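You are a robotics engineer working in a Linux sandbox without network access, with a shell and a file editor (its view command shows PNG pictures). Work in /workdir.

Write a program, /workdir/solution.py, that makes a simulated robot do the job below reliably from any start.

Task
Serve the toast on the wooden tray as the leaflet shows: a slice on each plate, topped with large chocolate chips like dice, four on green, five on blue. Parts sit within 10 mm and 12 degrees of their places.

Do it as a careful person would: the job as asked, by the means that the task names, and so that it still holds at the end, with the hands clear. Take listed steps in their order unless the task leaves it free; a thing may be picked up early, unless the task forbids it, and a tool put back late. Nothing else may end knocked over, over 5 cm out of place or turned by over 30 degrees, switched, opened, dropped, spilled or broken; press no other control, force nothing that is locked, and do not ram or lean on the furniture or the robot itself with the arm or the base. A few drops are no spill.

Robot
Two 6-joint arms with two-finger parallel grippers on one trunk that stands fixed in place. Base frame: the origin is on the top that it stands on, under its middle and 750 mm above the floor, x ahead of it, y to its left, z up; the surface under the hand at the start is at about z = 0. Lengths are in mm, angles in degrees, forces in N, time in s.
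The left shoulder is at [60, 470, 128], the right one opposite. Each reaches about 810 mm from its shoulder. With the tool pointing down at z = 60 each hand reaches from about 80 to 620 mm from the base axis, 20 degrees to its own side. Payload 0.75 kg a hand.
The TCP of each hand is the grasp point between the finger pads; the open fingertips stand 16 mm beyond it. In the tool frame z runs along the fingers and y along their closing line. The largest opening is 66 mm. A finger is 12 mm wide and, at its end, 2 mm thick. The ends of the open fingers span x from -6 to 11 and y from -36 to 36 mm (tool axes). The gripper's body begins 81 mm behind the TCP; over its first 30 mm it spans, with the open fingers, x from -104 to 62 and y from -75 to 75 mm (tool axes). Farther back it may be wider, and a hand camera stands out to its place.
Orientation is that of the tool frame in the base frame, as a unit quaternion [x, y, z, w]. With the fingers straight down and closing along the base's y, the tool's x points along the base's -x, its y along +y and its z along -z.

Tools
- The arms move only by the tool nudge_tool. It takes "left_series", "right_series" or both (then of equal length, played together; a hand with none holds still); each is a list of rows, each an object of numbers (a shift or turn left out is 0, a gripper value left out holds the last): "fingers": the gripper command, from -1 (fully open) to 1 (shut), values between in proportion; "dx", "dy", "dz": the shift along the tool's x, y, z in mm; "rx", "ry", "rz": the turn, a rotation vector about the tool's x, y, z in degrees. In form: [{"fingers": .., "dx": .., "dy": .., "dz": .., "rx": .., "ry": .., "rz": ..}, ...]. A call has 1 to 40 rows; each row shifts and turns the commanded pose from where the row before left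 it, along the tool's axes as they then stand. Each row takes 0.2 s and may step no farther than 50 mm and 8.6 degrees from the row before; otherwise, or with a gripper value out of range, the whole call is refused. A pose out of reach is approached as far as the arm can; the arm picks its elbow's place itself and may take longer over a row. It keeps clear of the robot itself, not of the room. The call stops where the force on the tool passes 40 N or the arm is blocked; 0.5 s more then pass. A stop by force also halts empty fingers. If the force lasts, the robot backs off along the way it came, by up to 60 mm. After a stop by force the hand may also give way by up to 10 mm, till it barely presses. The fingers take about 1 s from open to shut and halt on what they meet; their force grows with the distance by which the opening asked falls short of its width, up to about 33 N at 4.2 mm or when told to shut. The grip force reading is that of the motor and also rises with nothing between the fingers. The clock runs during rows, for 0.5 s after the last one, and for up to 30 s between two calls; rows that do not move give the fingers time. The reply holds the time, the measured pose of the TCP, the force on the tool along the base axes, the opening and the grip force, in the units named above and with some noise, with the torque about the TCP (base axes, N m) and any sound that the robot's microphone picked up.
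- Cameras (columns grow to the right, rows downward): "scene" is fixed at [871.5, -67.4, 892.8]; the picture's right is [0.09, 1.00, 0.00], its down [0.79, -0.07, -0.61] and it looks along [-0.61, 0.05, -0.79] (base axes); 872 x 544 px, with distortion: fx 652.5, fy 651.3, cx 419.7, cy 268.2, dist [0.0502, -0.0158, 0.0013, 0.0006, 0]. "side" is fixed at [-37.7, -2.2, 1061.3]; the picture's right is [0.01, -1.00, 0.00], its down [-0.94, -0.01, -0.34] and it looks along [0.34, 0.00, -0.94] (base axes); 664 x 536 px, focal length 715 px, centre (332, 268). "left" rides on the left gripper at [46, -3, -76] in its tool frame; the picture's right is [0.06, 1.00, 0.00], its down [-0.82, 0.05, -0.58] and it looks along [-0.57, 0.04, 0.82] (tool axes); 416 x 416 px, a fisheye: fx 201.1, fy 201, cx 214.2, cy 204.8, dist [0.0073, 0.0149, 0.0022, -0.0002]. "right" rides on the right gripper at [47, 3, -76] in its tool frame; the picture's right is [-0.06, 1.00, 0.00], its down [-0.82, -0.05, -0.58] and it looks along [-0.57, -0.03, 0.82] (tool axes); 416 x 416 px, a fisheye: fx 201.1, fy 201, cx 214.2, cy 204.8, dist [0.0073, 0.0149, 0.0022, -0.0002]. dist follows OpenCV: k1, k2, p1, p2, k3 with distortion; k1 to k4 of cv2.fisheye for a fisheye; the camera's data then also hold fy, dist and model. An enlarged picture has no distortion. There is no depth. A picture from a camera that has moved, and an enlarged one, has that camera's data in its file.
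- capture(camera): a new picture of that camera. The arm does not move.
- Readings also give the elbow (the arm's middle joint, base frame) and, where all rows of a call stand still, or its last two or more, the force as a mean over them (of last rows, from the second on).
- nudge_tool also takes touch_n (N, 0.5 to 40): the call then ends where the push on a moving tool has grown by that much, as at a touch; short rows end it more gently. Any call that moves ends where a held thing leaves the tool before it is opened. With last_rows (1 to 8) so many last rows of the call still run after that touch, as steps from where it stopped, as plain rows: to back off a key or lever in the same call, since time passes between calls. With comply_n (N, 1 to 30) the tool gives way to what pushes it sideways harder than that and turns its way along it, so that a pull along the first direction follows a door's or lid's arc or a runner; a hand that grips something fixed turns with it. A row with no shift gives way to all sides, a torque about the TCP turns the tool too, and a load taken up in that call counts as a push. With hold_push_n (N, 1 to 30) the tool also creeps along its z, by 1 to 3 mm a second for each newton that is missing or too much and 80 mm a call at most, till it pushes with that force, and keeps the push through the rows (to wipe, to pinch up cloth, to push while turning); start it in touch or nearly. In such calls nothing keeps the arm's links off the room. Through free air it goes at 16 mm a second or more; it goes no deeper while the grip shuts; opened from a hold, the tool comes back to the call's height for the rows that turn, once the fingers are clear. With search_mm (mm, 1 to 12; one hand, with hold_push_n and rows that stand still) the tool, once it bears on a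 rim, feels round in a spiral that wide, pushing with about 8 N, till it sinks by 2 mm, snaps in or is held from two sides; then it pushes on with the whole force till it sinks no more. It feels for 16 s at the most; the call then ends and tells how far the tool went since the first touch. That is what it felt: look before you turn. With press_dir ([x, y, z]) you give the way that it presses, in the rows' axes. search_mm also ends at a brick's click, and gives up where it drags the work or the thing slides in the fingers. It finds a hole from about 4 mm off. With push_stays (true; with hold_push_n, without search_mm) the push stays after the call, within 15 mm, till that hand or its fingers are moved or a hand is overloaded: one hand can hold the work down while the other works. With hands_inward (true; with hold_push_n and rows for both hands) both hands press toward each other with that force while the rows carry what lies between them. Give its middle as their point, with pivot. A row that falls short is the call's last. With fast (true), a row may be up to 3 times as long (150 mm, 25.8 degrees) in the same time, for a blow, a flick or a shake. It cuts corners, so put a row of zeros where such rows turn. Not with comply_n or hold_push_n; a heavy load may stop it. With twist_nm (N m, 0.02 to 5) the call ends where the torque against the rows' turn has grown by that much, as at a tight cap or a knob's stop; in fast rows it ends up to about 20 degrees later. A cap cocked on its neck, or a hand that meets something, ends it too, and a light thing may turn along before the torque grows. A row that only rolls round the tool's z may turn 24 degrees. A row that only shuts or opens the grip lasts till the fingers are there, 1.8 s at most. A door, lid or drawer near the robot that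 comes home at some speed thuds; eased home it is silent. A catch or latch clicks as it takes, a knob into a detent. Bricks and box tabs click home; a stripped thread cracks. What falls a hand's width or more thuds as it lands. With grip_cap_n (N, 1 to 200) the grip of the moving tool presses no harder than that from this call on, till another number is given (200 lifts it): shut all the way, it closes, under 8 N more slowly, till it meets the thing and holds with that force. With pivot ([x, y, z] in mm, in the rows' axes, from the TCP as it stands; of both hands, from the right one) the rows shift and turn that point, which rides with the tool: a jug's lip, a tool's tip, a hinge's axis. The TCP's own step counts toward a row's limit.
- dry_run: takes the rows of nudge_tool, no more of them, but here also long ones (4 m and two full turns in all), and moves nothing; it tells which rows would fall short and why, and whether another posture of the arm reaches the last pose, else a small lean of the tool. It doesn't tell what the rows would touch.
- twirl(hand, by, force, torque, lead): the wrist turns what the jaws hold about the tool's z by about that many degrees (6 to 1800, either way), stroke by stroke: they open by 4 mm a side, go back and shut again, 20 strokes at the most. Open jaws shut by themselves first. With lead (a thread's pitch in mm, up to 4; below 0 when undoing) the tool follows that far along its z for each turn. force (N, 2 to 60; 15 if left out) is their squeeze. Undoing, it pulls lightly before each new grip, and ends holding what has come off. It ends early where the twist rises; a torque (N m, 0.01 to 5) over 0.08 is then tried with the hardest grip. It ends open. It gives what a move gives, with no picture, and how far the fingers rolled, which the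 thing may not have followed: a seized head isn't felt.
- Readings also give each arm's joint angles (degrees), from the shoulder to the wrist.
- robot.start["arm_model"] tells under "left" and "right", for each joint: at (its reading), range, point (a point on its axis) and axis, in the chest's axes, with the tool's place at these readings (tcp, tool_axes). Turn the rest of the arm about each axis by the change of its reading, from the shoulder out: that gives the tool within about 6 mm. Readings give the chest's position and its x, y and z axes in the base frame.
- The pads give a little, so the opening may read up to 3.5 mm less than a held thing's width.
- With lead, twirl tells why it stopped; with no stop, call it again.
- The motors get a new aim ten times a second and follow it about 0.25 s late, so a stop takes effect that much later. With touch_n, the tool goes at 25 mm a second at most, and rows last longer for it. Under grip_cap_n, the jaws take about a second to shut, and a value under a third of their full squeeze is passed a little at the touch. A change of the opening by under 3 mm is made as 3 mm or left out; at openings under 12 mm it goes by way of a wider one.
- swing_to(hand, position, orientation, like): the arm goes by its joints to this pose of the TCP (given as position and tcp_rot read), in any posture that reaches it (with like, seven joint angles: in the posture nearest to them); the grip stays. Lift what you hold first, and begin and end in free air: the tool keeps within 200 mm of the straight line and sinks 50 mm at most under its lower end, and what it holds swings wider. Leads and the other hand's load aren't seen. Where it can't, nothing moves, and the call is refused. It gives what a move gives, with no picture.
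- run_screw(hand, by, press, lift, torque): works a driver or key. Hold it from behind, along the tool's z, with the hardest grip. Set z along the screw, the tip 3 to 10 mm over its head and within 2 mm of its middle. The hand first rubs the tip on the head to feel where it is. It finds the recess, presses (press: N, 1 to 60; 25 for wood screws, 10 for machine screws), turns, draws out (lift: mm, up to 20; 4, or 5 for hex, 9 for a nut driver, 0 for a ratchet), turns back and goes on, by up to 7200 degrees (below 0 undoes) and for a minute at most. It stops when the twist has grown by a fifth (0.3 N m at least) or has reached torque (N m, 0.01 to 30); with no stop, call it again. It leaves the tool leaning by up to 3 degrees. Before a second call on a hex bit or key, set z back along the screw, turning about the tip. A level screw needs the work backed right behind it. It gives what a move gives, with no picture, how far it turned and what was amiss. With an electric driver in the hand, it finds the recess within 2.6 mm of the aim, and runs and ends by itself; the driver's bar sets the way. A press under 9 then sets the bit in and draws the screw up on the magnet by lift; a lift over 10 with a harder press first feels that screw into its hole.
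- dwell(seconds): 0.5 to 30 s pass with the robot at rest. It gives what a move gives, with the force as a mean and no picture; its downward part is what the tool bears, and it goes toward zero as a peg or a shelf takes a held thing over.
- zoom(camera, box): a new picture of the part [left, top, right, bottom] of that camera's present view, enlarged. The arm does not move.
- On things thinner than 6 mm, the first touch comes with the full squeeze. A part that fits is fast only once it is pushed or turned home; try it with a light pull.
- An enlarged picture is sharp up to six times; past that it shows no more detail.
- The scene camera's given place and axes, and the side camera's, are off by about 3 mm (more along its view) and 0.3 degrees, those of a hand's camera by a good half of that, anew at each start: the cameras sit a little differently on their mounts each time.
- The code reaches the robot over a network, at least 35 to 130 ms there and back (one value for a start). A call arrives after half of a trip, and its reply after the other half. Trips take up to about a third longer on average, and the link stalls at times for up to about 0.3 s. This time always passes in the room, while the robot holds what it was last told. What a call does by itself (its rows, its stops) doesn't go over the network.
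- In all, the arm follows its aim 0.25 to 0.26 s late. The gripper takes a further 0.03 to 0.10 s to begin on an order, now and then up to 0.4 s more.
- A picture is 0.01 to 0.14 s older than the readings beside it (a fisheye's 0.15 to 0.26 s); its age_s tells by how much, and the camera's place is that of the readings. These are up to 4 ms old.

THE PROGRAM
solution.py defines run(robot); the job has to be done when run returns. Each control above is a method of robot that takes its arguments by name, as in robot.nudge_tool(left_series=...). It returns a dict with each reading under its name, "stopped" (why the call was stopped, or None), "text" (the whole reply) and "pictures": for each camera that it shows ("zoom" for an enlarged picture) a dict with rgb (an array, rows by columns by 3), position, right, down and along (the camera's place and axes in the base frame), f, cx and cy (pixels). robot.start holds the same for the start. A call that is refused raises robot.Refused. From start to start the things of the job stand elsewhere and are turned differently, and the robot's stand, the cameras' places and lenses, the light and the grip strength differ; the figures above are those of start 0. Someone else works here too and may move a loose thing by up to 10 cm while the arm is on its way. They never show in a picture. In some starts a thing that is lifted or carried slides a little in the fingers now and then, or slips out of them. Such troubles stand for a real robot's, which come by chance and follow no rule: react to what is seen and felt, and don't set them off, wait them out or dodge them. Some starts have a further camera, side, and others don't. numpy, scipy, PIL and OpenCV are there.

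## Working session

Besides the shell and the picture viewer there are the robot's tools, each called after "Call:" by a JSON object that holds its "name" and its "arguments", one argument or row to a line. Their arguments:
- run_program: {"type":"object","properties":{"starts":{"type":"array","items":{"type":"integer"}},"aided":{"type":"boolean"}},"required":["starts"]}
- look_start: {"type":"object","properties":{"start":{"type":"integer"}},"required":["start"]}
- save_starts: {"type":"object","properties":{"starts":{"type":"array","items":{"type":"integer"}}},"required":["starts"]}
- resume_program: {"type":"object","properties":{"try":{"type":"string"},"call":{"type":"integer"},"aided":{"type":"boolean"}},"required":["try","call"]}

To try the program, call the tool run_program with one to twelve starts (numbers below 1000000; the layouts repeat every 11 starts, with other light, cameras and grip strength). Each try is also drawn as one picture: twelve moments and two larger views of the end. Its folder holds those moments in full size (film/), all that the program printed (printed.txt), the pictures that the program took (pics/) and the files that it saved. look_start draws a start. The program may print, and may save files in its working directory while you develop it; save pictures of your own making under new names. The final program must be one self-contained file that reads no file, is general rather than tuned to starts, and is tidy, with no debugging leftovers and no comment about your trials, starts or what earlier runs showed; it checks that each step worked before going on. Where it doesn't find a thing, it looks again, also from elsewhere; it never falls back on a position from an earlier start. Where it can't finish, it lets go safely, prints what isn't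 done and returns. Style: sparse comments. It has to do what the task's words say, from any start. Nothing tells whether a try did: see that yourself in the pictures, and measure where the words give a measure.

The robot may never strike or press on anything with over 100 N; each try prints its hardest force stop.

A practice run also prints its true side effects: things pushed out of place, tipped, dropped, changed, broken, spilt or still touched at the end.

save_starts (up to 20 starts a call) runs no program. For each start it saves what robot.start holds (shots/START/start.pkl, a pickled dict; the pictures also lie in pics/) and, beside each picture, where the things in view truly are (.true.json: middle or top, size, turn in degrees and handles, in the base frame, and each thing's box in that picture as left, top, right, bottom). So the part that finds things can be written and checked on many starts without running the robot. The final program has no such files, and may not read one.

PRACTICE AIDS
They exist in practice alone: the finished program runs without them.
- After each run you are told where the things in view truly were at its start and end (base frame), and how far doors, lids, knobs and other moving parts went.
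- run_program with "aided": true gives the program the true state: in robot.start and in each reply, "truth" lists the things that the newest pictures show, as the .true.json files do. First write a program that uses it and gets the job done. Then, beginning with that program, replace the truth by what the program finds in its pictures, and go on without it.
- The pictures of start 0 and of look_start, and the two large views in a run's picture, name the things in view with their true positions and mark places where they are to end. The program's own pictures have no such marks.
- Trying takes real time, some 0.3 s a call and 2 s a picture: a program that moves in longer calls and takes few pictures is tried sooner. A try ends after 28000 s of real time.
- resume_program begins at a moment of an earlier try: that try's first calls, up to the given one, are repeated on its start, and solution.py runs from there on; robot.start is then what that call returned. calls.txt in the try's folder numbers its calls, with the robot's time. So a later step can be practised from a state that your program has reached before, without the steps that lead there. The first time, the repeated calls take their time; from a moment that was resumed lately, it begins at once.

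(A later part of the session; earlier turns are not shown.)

Call:
{"name": "run_program", "arguments": {
  "starts": [44,45,46,47,50,51,52,53],
  "aided": true
}}

```text
start 44: the program ran to its end; ended at 623 s after 347 calls; force stops 0; side effects: dt toast0 broken; picture: runs/049_start44/film.png
truly, at the start (base frame, mm): wooden tray middle [255.0, 17.0, 9.0], turned 22.0 degrees; green plate middle [122.0, 290.0, 10.0], turned 72.0 degrees; toast slice middle [349.0, 329.0, 67.0], turned -109.0 degrees; large chocolate chip middle [478.0, -306.0, 10.0], turned -107.0 degrees; large chocolate chip middle [516.0, -292.0, 10.0], turned -60.0 degrees; large chocolate chip middle [529.0, -254.0, 10.0], turned -13.0 degrees; large chocolate chip middle [507.0, -219.0, 10.0], turned 34.0 degrees; blue plate middle [201.0, -276.0, 10.0], turned 52.0 degrees; toast slice middle [398.0, 312.0, 67.0], turned -109.0 degrees; large chocolate chip middle [466.0, -215.0, 10.0], turned 81.0 degrees; large chocolate chip middle [438.0, -244.0, 10.0], turned 128.0 degrees; large chocolate chip middle [443.0, -285.0, 10.0], turned 175.0 degrees; large chocolate chip middle [492.0, -273.0, 10.0], turned -138.0 degrees; large chocolate chip middle [472.0, -246.0, 10.0], turned -91.0 degrees; leaflet middle [569.0, 83.0, 133.0], turned -91.0 degrees; wooden toast stand middle [373.0, 320.0, 28.0], turned -109.0 degrees
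truly, at the end (base frame, mm): wooden tray middle [255.0, 17.0, 9.0], turned 22.0 degrees; green plate middle [337.0, 39.0, 15.0], turned 64.0 degrees; toast slice middle [315.0, 26.0, 34.0], turned 162.0 degrees; large chocolate chip middle [478.0, -306.0, 10.0], turned -107.0 degrees; large chocolate chip middle [516.0, -292.0, 10.0], turned -60.0 degrees; large chocolate chip middle [529.0, -254.0, 10.0], turned -13.0 degrees; large chocolate chip middle [507.0, -219.0, 10.0], turned 34.0 degrees; blue plate middle [183.0, -14.0, 15.0], turned 65.0 degrees; toast slice middle [341.0, 36.0, 23.0], turned -159.0 degrees; large chocolate chip middle [466.0, -215.0, 10.0], turned 81.0 degrees; large chocolate chip middle [438.0, -244.0, 10.0], turned 128.0 degrees; large chocolate chip middle [443.0, -285.0, 10.0], turned 175.0 degrees; large chocolate chip middle [492.0, -273.0, 10.0], turned -138.0 degrees; large chocolate chip middle [472.0, -246.0, 10.0], turned -91.0 degrees; wooden toast stand middle [373.0, 320.0, 28.0], turned -109.0 degrees; wide yellow dish middle [482.0, -259.0, 16.0], turned -107.0 degrees
DROP 101 [341.  56. 127.] place [330.  46.] ([426.0, 84.0, 20.0], -149.0, 20)
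slice on the green plate: left; looking again
slice on the green plate: the fingers missed the slice; looking again
DROP 226 [261.  71. 137.] place [181. -14.] ([287.0, 36.0, 34.0], 158.0, 5)
slice on the blue plate: left; looking again
STOPPED 275 stopped in row 2 (left hand): the held thing left the tool; the commanded pose is now the measured one
STOPPED 282 stopped in row 1 (left hand): the held thing left the tool; the commanded pose is now the measured one
STOPPED 290 stopped in row 2 (left hand): the held thing left the tool; the commanded pose is now the measured one
slice on the blue plate: the fingers missed the slice; looking again
Stopped: not found: slice
Not done: slice on the green plate, slice on the blue plate
calls 347 pics 91 time 623.4

start 45: the program ran to its end; ended at 303 s after 156 calls; force stops 0; side effects: dt toast1 is still touched; picture: runs/049_start45/film.png
truly, at the start (base frame, mm): wooden tray middle [281.0, 12.0, 9.0], turned 83.0 degrees; green plate middle [158.0, 305.0, 10.0], turned 86.0 degrees; toast slice middle [351.0, 328.0, 67.0], turned -94.0 degrees; large chocolate chip middle [567.0, -281.0, 10.0], turned -52.0 degrees; large chocolate chip middle [578.0, -242.0, 10.0], turned -5.0 degrees; large chocolate chip middle [553.0, -209.0, 10.0], turned 42.0 degrees; large chocolate chip middle [512.0, -208.0, 10.0], turned 89.0 degrees; blue plate middle [148.0, -307.0, 10.0], turned -19.0 degrees; toast slice middle [403.0, 325.0, 67.0], turned -94.0 degrees; large chocolate chip middle [486.0, -239.0, 10.0], turned 136.0 degrees; large chocolate chip middle [494.0, -279.0, 10.0], turned -177.0 degrees; large chocolate chip middle [530.0, -298.0, 10.0], turned -130.0 degrees; large chocolate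 chip middle [548.0, -251.0, 10.0], turned -83.0 degrees; large chocolate chip middle [514.0, -251.0, 10.0], turned -36.0 degrees; leaflet middle [569.0, 142.0, 133.0], turned -92.0 degrees; wide yellow dish middle [531.0, -251.0, 16.0], turned -52.0 degrees
truly, at the end (base frame, mm): wooden tray middle [281.0, 12.0, 9.0], turned 83.0 degrees; green plate middle [292.0, 91.0, 15.0], turned -89.0 degrees; toast slice middle [349.0, 328.0, 67.0], turned -94.0 degrees; large chocolate chip middle [567.0, -281.0, 10.0], turned -52.0 degrees; large chocolate chip middle [578.0, -242.0, 10.0], turned -5.0 degrees; large chocolate chip middle [553.0, -209.0, 10.0], turned 42.0 degrees; large chocolate chip middle [512.0, -208.0, 10.0], turned 89.0 degrees; blue plate middle [273.0, -67.0, 15.0], turned -38.0 degrees; toast slice middle [159.0, 385.0, 43.0], turned -58.0 degrees; large chocolate chip middle [486.0, -239.0, 10.0], turned 136.0 degrees; large chocolate chip middle [494.0, -279.0, 10.0], turned -177.0 degrees; large chocolate chip middle [530.0, -298.0, 10.0], turned -130.0 degrees; large chocolate chip middle [548.0, -251.0, 10.0], turned -83.0 degrees; large chocolate chip middle [514.0, -251.0, 10.0], turned -36.0 degrees; wooden toast stand middle [375.0, 327.0, 28.0], turned -94.0 degrees; wide yellow dish middle [531.0, -251.0, 16.0], turned -52.0 degrees
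SOUND 103 heard: thud
DROP 107 [258.  95. 155.] place [289.  92.] ([349.0, 328.0, 67.0], -94.0, 90)
slice on the green plate: left; looking again
Stopped: not found: slice
Not done: slice on the green plate, slice on the blue plate
calls 156 pics 51 time 302.6

start 46: the program ran to its end; ended at 368 s after 207 calls; force stops 0; side effects: none; picture: runs/049_start46/film.png
truly, at the start (base frame, mm): wooden tray middle [287.0, 28.0, 9.0], turned 177.0 degrees; green plate middle [172.0, 271.0, 10.0], turned -28.0 degrees; toast slice middle [374.0, 240.0, 67.0], turned -90.0 degrees; large chocolate chip middle [486.0, -421.0, 10.0], turned -115.0 degrees; large chocolate chip middle [526.0, -413.0, 10.0], turned -68.0 degrees; large chocolate chip middle [544.0, -376.0, 10.0], turned -21.0 degrees; large chocolate chip middle [527.0, -339.0, 10.0], turned 26.0 degrees; blue plate middle [150.0, -197.0, 10.0], turned 11.0 degrees; toast slice middle [426.0, 239.0, 67.0], turned -90.0 degrees; large chocolate chip middle [487.0, -329.0, 10.0], turned 73.0 degrees; large chocolate chip middle [455.0, -354.0, 10.0], turned 120.0 degrees; large chocolate chip middle [454.0, -395.0, 10.0], turned 167.0 degrees; large chocolate chip middle [504.0, -390.0, 10.0], turned -146.0 degrees; large chocolate chip middle [489.0, -360.0, 10.0], turned -99.0 degrees; wide yellow dish middle [497.0, -375.0, 16.0], turned -115.0 degrees; wooden toast stand middle [400.0, 239.0, 28.0], turned -90.0 degrees
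truly, at the end (base frame, mm): wooden tray middle [287.0, 28.0, 9.0], turned 177.0 degrees; green plate middle [205.0, 33.0, 15.0], turned 149.0 degrees; toast slice middle [205.0, 35.0, 22.0], turned 177.0 degrees; large chocolate chip middle [486.0, -421.0, 10.0], turned -115.0 degrees; large chocolate chip middle [526.0, -413.0, 10.0], turned -68.0 degrees; large chocolate chip middle [544.0, -376.0, 10.0], turned -21.0 degrees; large chocolate chip middle [527.0, -339.0, 10.0], turned 26.0 degrees; blue plate middle [367.0, 23.0, 15.0], turned -10.0 degrees; toast slice middle [369.0, 30.0, 23.0], turned -3.0 degrees; large chocolate chip middle [487.0, -329.0, 10.0], turned 73.0 degrees; large chocolate chip middle [455.0, -354.0, 10.0], turned 120.0 degrees; large chocolate chip middle [454.0, -395.0, 10.0], turned 167.0 degrees; large chocolate chip middle [504.0, -390.0, 10.0], turned -146.0 degrees; large chocolate chip middle [489.0, -360.0, 10.0], turned -99.0 degrees; wide yellow dish middle [497.0, -375.0, 16.0], turned -115.0 degrees; wooden toast stand middle [400.0, 239.0, 28.0], turned -91.0 degrees
DROP 109 [203.   6.  82.] place [205.  31.] ([205.0, -4.0, 69.0], 177.0, 134)
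slice on the green plate: left; looking again
DROP 167 [366.  -3.  59.] place [367.  23.] ([365.0, 1.0, 61.0], -2.0, 46)
slice on the blue plate: left; looking again
The toast is served.
calls 207 pics 56 time 367.8

start 47: the program ran to its end; ended at 438 s after 264 calls; force stops 0; side effects: none; picture: runs/049_start47/film.png
truly, at the start (base frame, mm): wooden tray middle [260.0, -45.0, 9.0], turned 4.0 degrees; green plate middle [208.0, 301.0, 10.0], turned -27.0 degrees; toast slice middle [404.0, 253.0, 67.0], turned -122.0 degrees; large chocolate chip middle [477.0, -319.0, 10.0], turned -102.0 degrees; large chocolate chip middle [514.0, -302.0, 10.0], turned -55.0 degrees; large chocolate chip middle [524.0, -262.0, 10.0], turned -8.0 degrees; large chocolate chip middle [499.0, -229.0, 10.0], turned 39.0 degrees; blue plate middle [278.0, -294.0, 10.0], turned -94.0 degrees; toast slice middle [448.0, 225.0, 67.0], turned -122.0 degrees; large chocolate chip middle [459.0, -229.0, 10.0], turned 86.0 degrees; large chocolate chip middle [432.0, -260.0, 10.0], turned 133.0 degrees; large chocolate chip middle [441.0, -300.0, 10.0], turned 180.0 degrees; large chocolate chip middle [488.0, -284.0, 10.0], turned -133.0 degrees; large chocolate chip middle [467.0, -258.0, 10.0], turned -86.0 degrees; wide yellow dish middle [478.0, -271.0, 16.0], turned -102.0 degrees; wooden toast stand middle [426.0, 239.0, 28.0], turned -122.0 degrees
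truly, at the end (base frame, mm): wooden tray middle [260.0, -45.0, 9.0], turned 4.0 degrees; green plate middle [179.0, -51.0, 15.0], turned -10.0 degrees; toast slice middle [474.0, 54.0, 6.0], turned -163.0 degrees; large chocolate chip middle [477.0, -319.0, 10.0], turned -102.0 degrees; large chocolate chip middle [514.0, -302.0, 10.0], turned -55.0 degrees; large chocolate chip middle [524.0, -262.0, 10.0], turned -8.0 degrees; large chocolate chip middle [499.0, -229.0, 10.0], turned 39.0 degrees; blue plate middle [339.0, -40.0, 15.0], turned -69.0 degrees; toast slice middle [448.0, 225.0, 67.0], turned -122.0 degrees; large chocolate chip middle [459.0, -229.0, 10.0], turned 86.0 degrees; large chocolate chip middle [432.0, -260.0, 10.0], turned 133.0 degrees; large chocolate chip middle [441.0, -300.0, 10.0], turned 180.0 degrees; large chocolate chip middle [488.0, -284.0, 10.0], turned -133.0 degrees; large chocolate chip middle [467.0, -258.0, 10.0], turned -86.0 degrees; wooden toast stand middle [426.0, 239.0, 28.0], turned -122.0 degrees; wide yellow dish middle [478.0, -271.0, 16.0], turned -102.0 degrees
SOUND 109 heard: thud
DROP 113 [180. -88. 169.] place [177. -55.] ([474.0, 54.0, 6.0], -163.0, 180)
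slice on the green plate: left; looking again
slice on the green plate: the slice cannot be reached; looking again
slice on the green plate: the slice cannot be reached; looking again
slice on the green plate: the slice cannot be reached; looking again
slice on the green plate: the slice cannot be reached; looking again
slice on the green plate: the slice cannot be reached; looking again
slice on the green plate: the slice cannot be reached; looking again
slice on the green plate: the slice cannot be reached; looking again
slice on the green plate: the slice cannot be reached; looking again
slice on the green plate: the slice cannot be reached; looking again
Stopped: no success with: slice on the green plate
Not done: slice on the green plate, slice on the blue plate
calls 264 pics 72 time 437.8

start 50: the program ran to its end; ended at 592 s after 338 calls; force stops 0; side effects: none; picture: runs/049_start50/film.png
truly, at the start (base frame, mm): wooden tray middle [274.0, -12.0, 9.0], turned 2.0 degrees; green plate middle [163.0, 277.0, 10.0], turned 115.0 degrees; toast slice middle [431.0, 204.0, 67.0], turned -94.0 degrees; large chocolate chip middle [498.0, -423.0, 10.0], turned -79.0 degrees; large chocolate chip middle [526.0, -393.0, 10.0], turned -32.0 degrees; large chocolate chip middle [520.0, -353.0, 10.0], turned 15.0 degrees; large chocolate chip middle [484.0, -333.0, 10.0], turned 62.0 degrees; blue plate middle [263.0, -298.0, 10.0], turned -131.0 degrees; toast slice middle [483.0, 200.0, 67.0], turned -94.0 degrees; large chocolate chip middle [446.0, -348.0, 10.0], turned 109.0 degrees; large chocolate chip middle [434.0, -387.0, 10.0], turned 156.0 degrees; large chocolate chip middle [457.0, -420.0, 10.0], turned -157.0 degrees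; large chocolate chip middle [495.0, -388.0, 10.0], turned -110.0 degrees; large chocolate chip middle [466.0, -372.0, 10.0], turned -63.0 degrees; wide yellow dish middle [481.0, -380.0, 16.0], turned -79.0 degrees; wooden toast stand middle [457.0, 202.0, 28.0], turned -94.0 degrees
truly, at the end (base frame, mm): wooden tray middle [274.0, -12.0, 9.0], turned 2.0 degrees; green plate middle [196.0, -21.0, 15.0], turned 137.0 degrees; toast slice middle [195.0, -11.0, 23.0], turned 2.0 degrees; large chocolate chip middle [498.0, -423.0, 10.0], turned -79.0 degrees; large chocolate chip middle [526.0, -393.0, 10.0], turned -32.0 degrees; large chocolate chip middle [520.0, -353.0, 10.0], turned 15.0 degrees; large chocolate chip middle [484.0, -333.0, 10.0], turned 62.0 degrees; blue plate middle [354.0, -10.0, 15.0], turned -118.0 degrees; toast slice middle [489.0, -10.0, 13.0], turned 1.0 degrees; large chocolate chip middle [446.0, -348.0, 10.0], turned 109.0 degrees; large chocolate chip middle [434.0, -387.0, 10.0], turned 156.0 degrees; large chocolate chip middle [457.0, -420.0, 10.0], turned -157.0 degrees; large chocolate chip middle [495.0, -388.0, 10.0], turned -110.0 degrees; large chocolate chip middle [466.0, -372.0, 10.0], turned -63.0 degrees; wide yellow dish middle [481.0, -380.0, 16.0], turned -79.0 degrees; wooden toast stand middle [455.0, 203.0, 28.0], turned -94.0 degrees
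DROP 101 [246. -17. 186.] place [194. -17.] ([240.0, -72.0, 30.0], 160.0, 0)
slice on the green plate: left; looking again
DROP 187 [356. -35. 122.] place [354. -12.] ([489.0, -10.0, 13.0], 1.0, 171)
slice on the blue plate: left; looking again
slice on the blue plate: the slice cannot be reached; looking again
slice on the blue plate: the slice cannot be reached; looking again
slice on the blue plate: the slice cannot be reached; looking again
slice on the blue plate: the slice cannot be reached; looking again
slice on the blue plate: the slice cannot be reached; looking again
slice on the blue plate: the slice cannot be reached; looking again
slice on the blue plate: the slice cannot be reached; looking again
slice on the blue plate: the slice cannot be reached; looking again
slice on the blue plate: the slice cannot be reached; looking again
Stopped: no success with: slice on the blue plate
Not done: slice on the blue plate
calls 338 pics 88 time 592.2

start 51: the program ran to its end; ended at 488 s after 252 calls; force stops 0; side effects: none; picture: runs/049_start51/film.png
truly, at the start (base frame, mm): wooden tray middle [286.0, 20.0, 9.0], turned 174.0 degrees; green plate middle [214.0, 306.0, 10.0], turned 174.0 degrees; toast slice middle [377.0, 262.0, 67.0], turned -84.0 degrees; large chocolate chip middle [458.0, -332.0, 10.0], turned -89.0 degrees; large chocolate chip middle [490.0, -307.0, 10.0], turned -42.0 degrees; large chocolate chip middle [491.0, -266.0, 10.0], turned 5.0 degrees; large chocolate chip middle [459.0, -240.0, 10.0], turned 52.0 degrees; blue plate middle [147.0, -254.0, 10.0], turned 90.0 degrees; toast slice middle [428.0, 268.0, 67.0], turned -84.0 degrees; large chocolate chip middle [419.0, -249.0, 10.0],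 turned 99.0 degrees; large chocolate chip middle [401.0, -286.0, 10.0], turned 146.0 degrees; large chocolate chip middle [418.0, -323.0, 10.0], turned -167.0 degrees; large chocolate chip middle [461.0, -296.0, 10.0], turned -120.0 degrees; large chocolate chip middle [434.0, -276.0, 10.0], turned -73.0 degrees; wide yellow dish middle [448.0, -286.0, 16.0], turned -89.0 degrees; wooden toast stand middle [403.0, 265.0, 28.0], turned -84.0 degrees
truly, at the end (base frame, mm): wooden tray middle [286.0, 20.0, 9.0], turned 174.0 degrees; green plate middle [206.0, 27.0, 15.0], turned 168.0 degrees; toast slice middle [366.0, -7.0, 70.0], turned -7.0 degrees; large chocolate chip middle [458.0, -332.0, 10.0], turned -89.0 degrees; large chocolate chip middle [490.0, -307.0, 10.0], turned -42.0 degrees; large chocolate chip middle [491.0, -266.0, 10.0], turned 5.0 degrees; large chocolate chip middle [459.0, -240.0, 10.0], turned 52.0 degrees; blue plate middle [367.0, 12.0, 15.0], turned -126.0 degrees; toast slice middle [205.0, 31.0, 23.0], turned -176.0 degrees; large chocolate chip middle [419.0, -249.0, 10.0], turned 99.0 degrees; large chocolate chip middle [401.0, -286.0, 10.0], turned 146.0 degrees; large chocolate chip middle [418.0, -323.0, 10.0], turned -167.0 degrees; large chocolate chip middle [461.0, -296.0, 10.0], turned -120.0 degrees; large chocolate chip middle [434.0, -276.0, 10.0], turned -73.0 degrees; wooden toast stand middle [402.0, 265.0, 28.0], turned -84.0 degrees; wide yellow dish middle [448.0, -286.0, 16.0], turned -89.0 degrees
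DROP 103 [205.   2. 115.] place [207.  29.] ([377.0, 127.0, 20.0], -21.0, 166)
slice on the green plate: left; looking again
slice on the green plate: the slice cannot be reached; looking again
DROP 203 [365.  -8. 122.] place [368.  12.] ([366.0, -5.0, 71.0], -7.0, 88)
slice on the blue plate: left; looking again
Stopped: not found: slice
Not done: slice on the blue plate
calls 252 pics 72 time 487.8

start 52: the program ran to its end; ended at 286 s after 158 calls; force stops 0; side effects: none; picture: runs/049_start52/film.png
truly, at the start (base frame, mm): wooden tray middle [245.0, 0.0, 9.0], turned -90.0 degrees; green plate middle [18.0, 178.0, 10.0], turned -17.0 degrees; toast slice middle [334.0, 283.0, 67.0], turned -94.0 degrees; large chocolate chip middle [378.0, -335.0, 10.0], turned -81.0 degrees; large chocolate chip middle [407.0, -305.0, 10.0], turned -34.0 degrees; large chocolate chip middle [402.0, -265.0, 10.0], turned 13.0 degrees; large chocolate chip middle [367.0, -244.0, 10.0], turned 60.0 degrees; blue plate middle [123.0, -274.0, 10.0], turned 179.0 degrees; toast slice middle [386.0, 280.0, 67.0], turned -94.0 degrees; large chocolate chip middle [329.0, -257.0, 10.0], turned 107.0 degrees; large chocolate chip middle [316.0, -296.0, 10.0], turned 154.0 degrees; large chocolate chip middle [338.0, -330.0, 10.0], turned -159.0 degrees; large chocolate chip middle [377.0, -299.0, 10.0], turned -112.0 degrees; large chocolate chip middle [347.0, -282.0, 10.0], turned -65.0 degrees; wide yellow dish middle [362.0, -290.0, 16.0], turned -81.0 degrees; wooden toast stand middle [360.0, 281.0, 28.0], turned -94.0 degrees
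truly, at the end (base frame, mm): wooden tray middle [244.0, -1.0, 9.0], turned -90.0 degrees; green plate middle [245.0, 77.0, 15.0], turned -48.0 degrees; toast slice middle [302.0, 272.0, 42.0], turned 86.0 degrees; large chocolate chip middle [378.0, -335.0, 10.0], turned -81.0 degrees; large chocolate chip middle [407.0, -305.0, 10.0], turned -34.0 degrees; large chocolate chip middle [402.0, -265.0, 10.0], turned 13.0 degrees; large chocolate chip middle [367.0, -244.0, 10.0], turned 60.0 degrees; blue plate middle [242.0, -81.0, 15.0], turned -119.0 degrees; toast slice middle [386.0, 280.0, 67.0], turned -94.0 degrees; large chocolate chip middle [329.0, -257.0, 10.0], turned 107.0 degrees; large chocolate chip middle [316.0, -296.0, 10.0], turned 154.0 degrees; large chocolate chip middle [338.0, -330.0, 10.0], turned -159.0 degrees; large chocolate chip middle [377.0, -299.0, 10.0], turned -112.0 degrees; large chocolate chip middle [347.0, -282.0, 10.0], turned -65.0 degrees; wide yellow dish middle [362.0, -290.0, 16.0], turned -81.0 degrees; wooden toast stand middle [360.0, 281.0, 28.0], turned -94.0 degrees
SOUND 108 heard: thud
DROP 112 [293. 179. 179.] place [246.  80.] ([302.0, 272.0, 42.0], 74.0, 90)
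slice on the green plate: left; looking again
Stopped: not found: slice
Not done: slice on the green plate, slice on the blue plate
calls 158 pics 52 time 285.8

start 53: the program ran to its end; ended at 348 s after 201 calls; force stops 0; side effects: none; picture: runs/049_start53/film.png
truly, at the start (base frame, mm): wooden tray middle [242.0, 9.0, 9.0], turned 90.0 degrees; green plate middle [222.0, 350.0, 10.0], turned -117.0 degrees; toast slice middle [372.0, 300.0, 67.0], turned -85.0 degrees; large chocolate chip middle [403.0, -388.0, 10.0], turned -70.0 degrees; large chocolate chip middle [426.0, -354.0, 10.0], turned -23.0 degrees; large chocolate chip middle [413.0, -315.0, 10.0], turned 24.0 degrees; large chocolate chip middle [375.0, -301.0, 10.0], turned 71.0 degrees; blue plate middle [62.0, -269.0, 10.0], turned 97.0 degrees; toast slice middle [424.0, 304.0, 67.0], turned -85.0 degrees; large chocolate chip middle [340.0, -322.0, 10.0], turned 118.0 degrees; large chocolate chip middle [334.0, -362.0, 10.0], turned 165.0 degrees; large chocolate chip middle [362.0, -392.0, 10.0], turned -148.0 degrees; large chocolate chip middle [395.0, -353.0, 10.0], turned -101.0 degrees; large chocolate chip middle [363.0, -343.0, 10.0], turned -54.0 degrees; wide yellow dish middle [379.0, -348.0, 16.0], turned -70.0 degrees; wooden toast stand middle [398.0, 302.0, 28.0], turned -85.0 degrees
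truly, at the end (base frame, mm): wooden tray middle [241.0, 10.0, 9.0], turned 90.0 degrees; green plate middle [240.0, 93.0, 15.0], turned 164.0 degrees; toast slice middle [249.0, -68.0, 23.0], turned -85.0 degrees; large chocolate chip middle [403.0, -388.0, 10.0], turned -70.0 degrees; large chocolate chip middle [426.0, -354.0, 10.0], turned -23.0 degrees; large chocolate chip middle [413.0, -315.0, 10.0], turned 24.0 degrees; large chocolate chip middle [375.0, -301.0, 10.0], turned 71.0 degrees; blue plate middle [242.0, -72.0, 15.0], turned 57.0 degrees; toast slice middle [247.0, 90.0, 23.0], turned -90.0 degrees; large chocolate chip middle [340.0, -322.0, 10.0], turned 118.0 degrees; large chocolate chip middle [334.0, -362.0, 10.0], turned 165.0 degrees; large chocolate chip middle [362.0, -392.0, 10.0], turned -148.0 degrees; large chocolate chip middle [395.0, -353.0, 10.0], turned -101.0 degrees; large chocolate chip middle [363.0, -343.0, 10.0], turned -54.0 degrees; wide yellow dish middle [379.0, -348.0, 16.0], turned -70.0 degrees; wooden toast stand middle [397.0, 302.0, 28.0], turned -85.0 degrees
DROP 102 [216.  89. 103.] place [242.  90.] ([247.0, 90.0, 23.0], -90.0, 1)
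slice on the green plate: left; looking again
STOPPED 142 stopped in row 2 (left hand): the held thing left the tool; the commanded pose is now the measured one
DROP 145 [219. -74.  71.] place [244. -73.] ([214.0, -70.0, 68.0], -90.0, 45)
slice on the blue plate: left; looking again
STOPPED 161 stopped in row 6 (left hand): the held thing left the tool; the commanded pose is now the measured one
slice on the blue plate: stopped in row 6 (left hand): the held thing left the tool; the commanded pose is now the measured one; looking again
The toast is served.
calls 201 pics 55 time 347.7
```

```bash
cd /workdir && cat build.sh && wc -l src/*.py
```

```text
#!/bin/bash
# ./build.sh final | ./build.sh dev [extra files]
cd /workdir
if [ "$1" = final ]; then cat src/*.py > solution.py
else shift; cat src/*.py "$@" dev/hooks.py > solution.py; fi
python3 -m py_compile solution.py && wc -l solution.py
  180 src/10_geometry.py
  179 src/20_things.py
  293 src/30_vision.py
  245 src/40_arm.py
  210 src/50_scene.py
  111 src/60_room.py
   97 src/65_grips.py
  683 src/70_job.py
 1998 total
```

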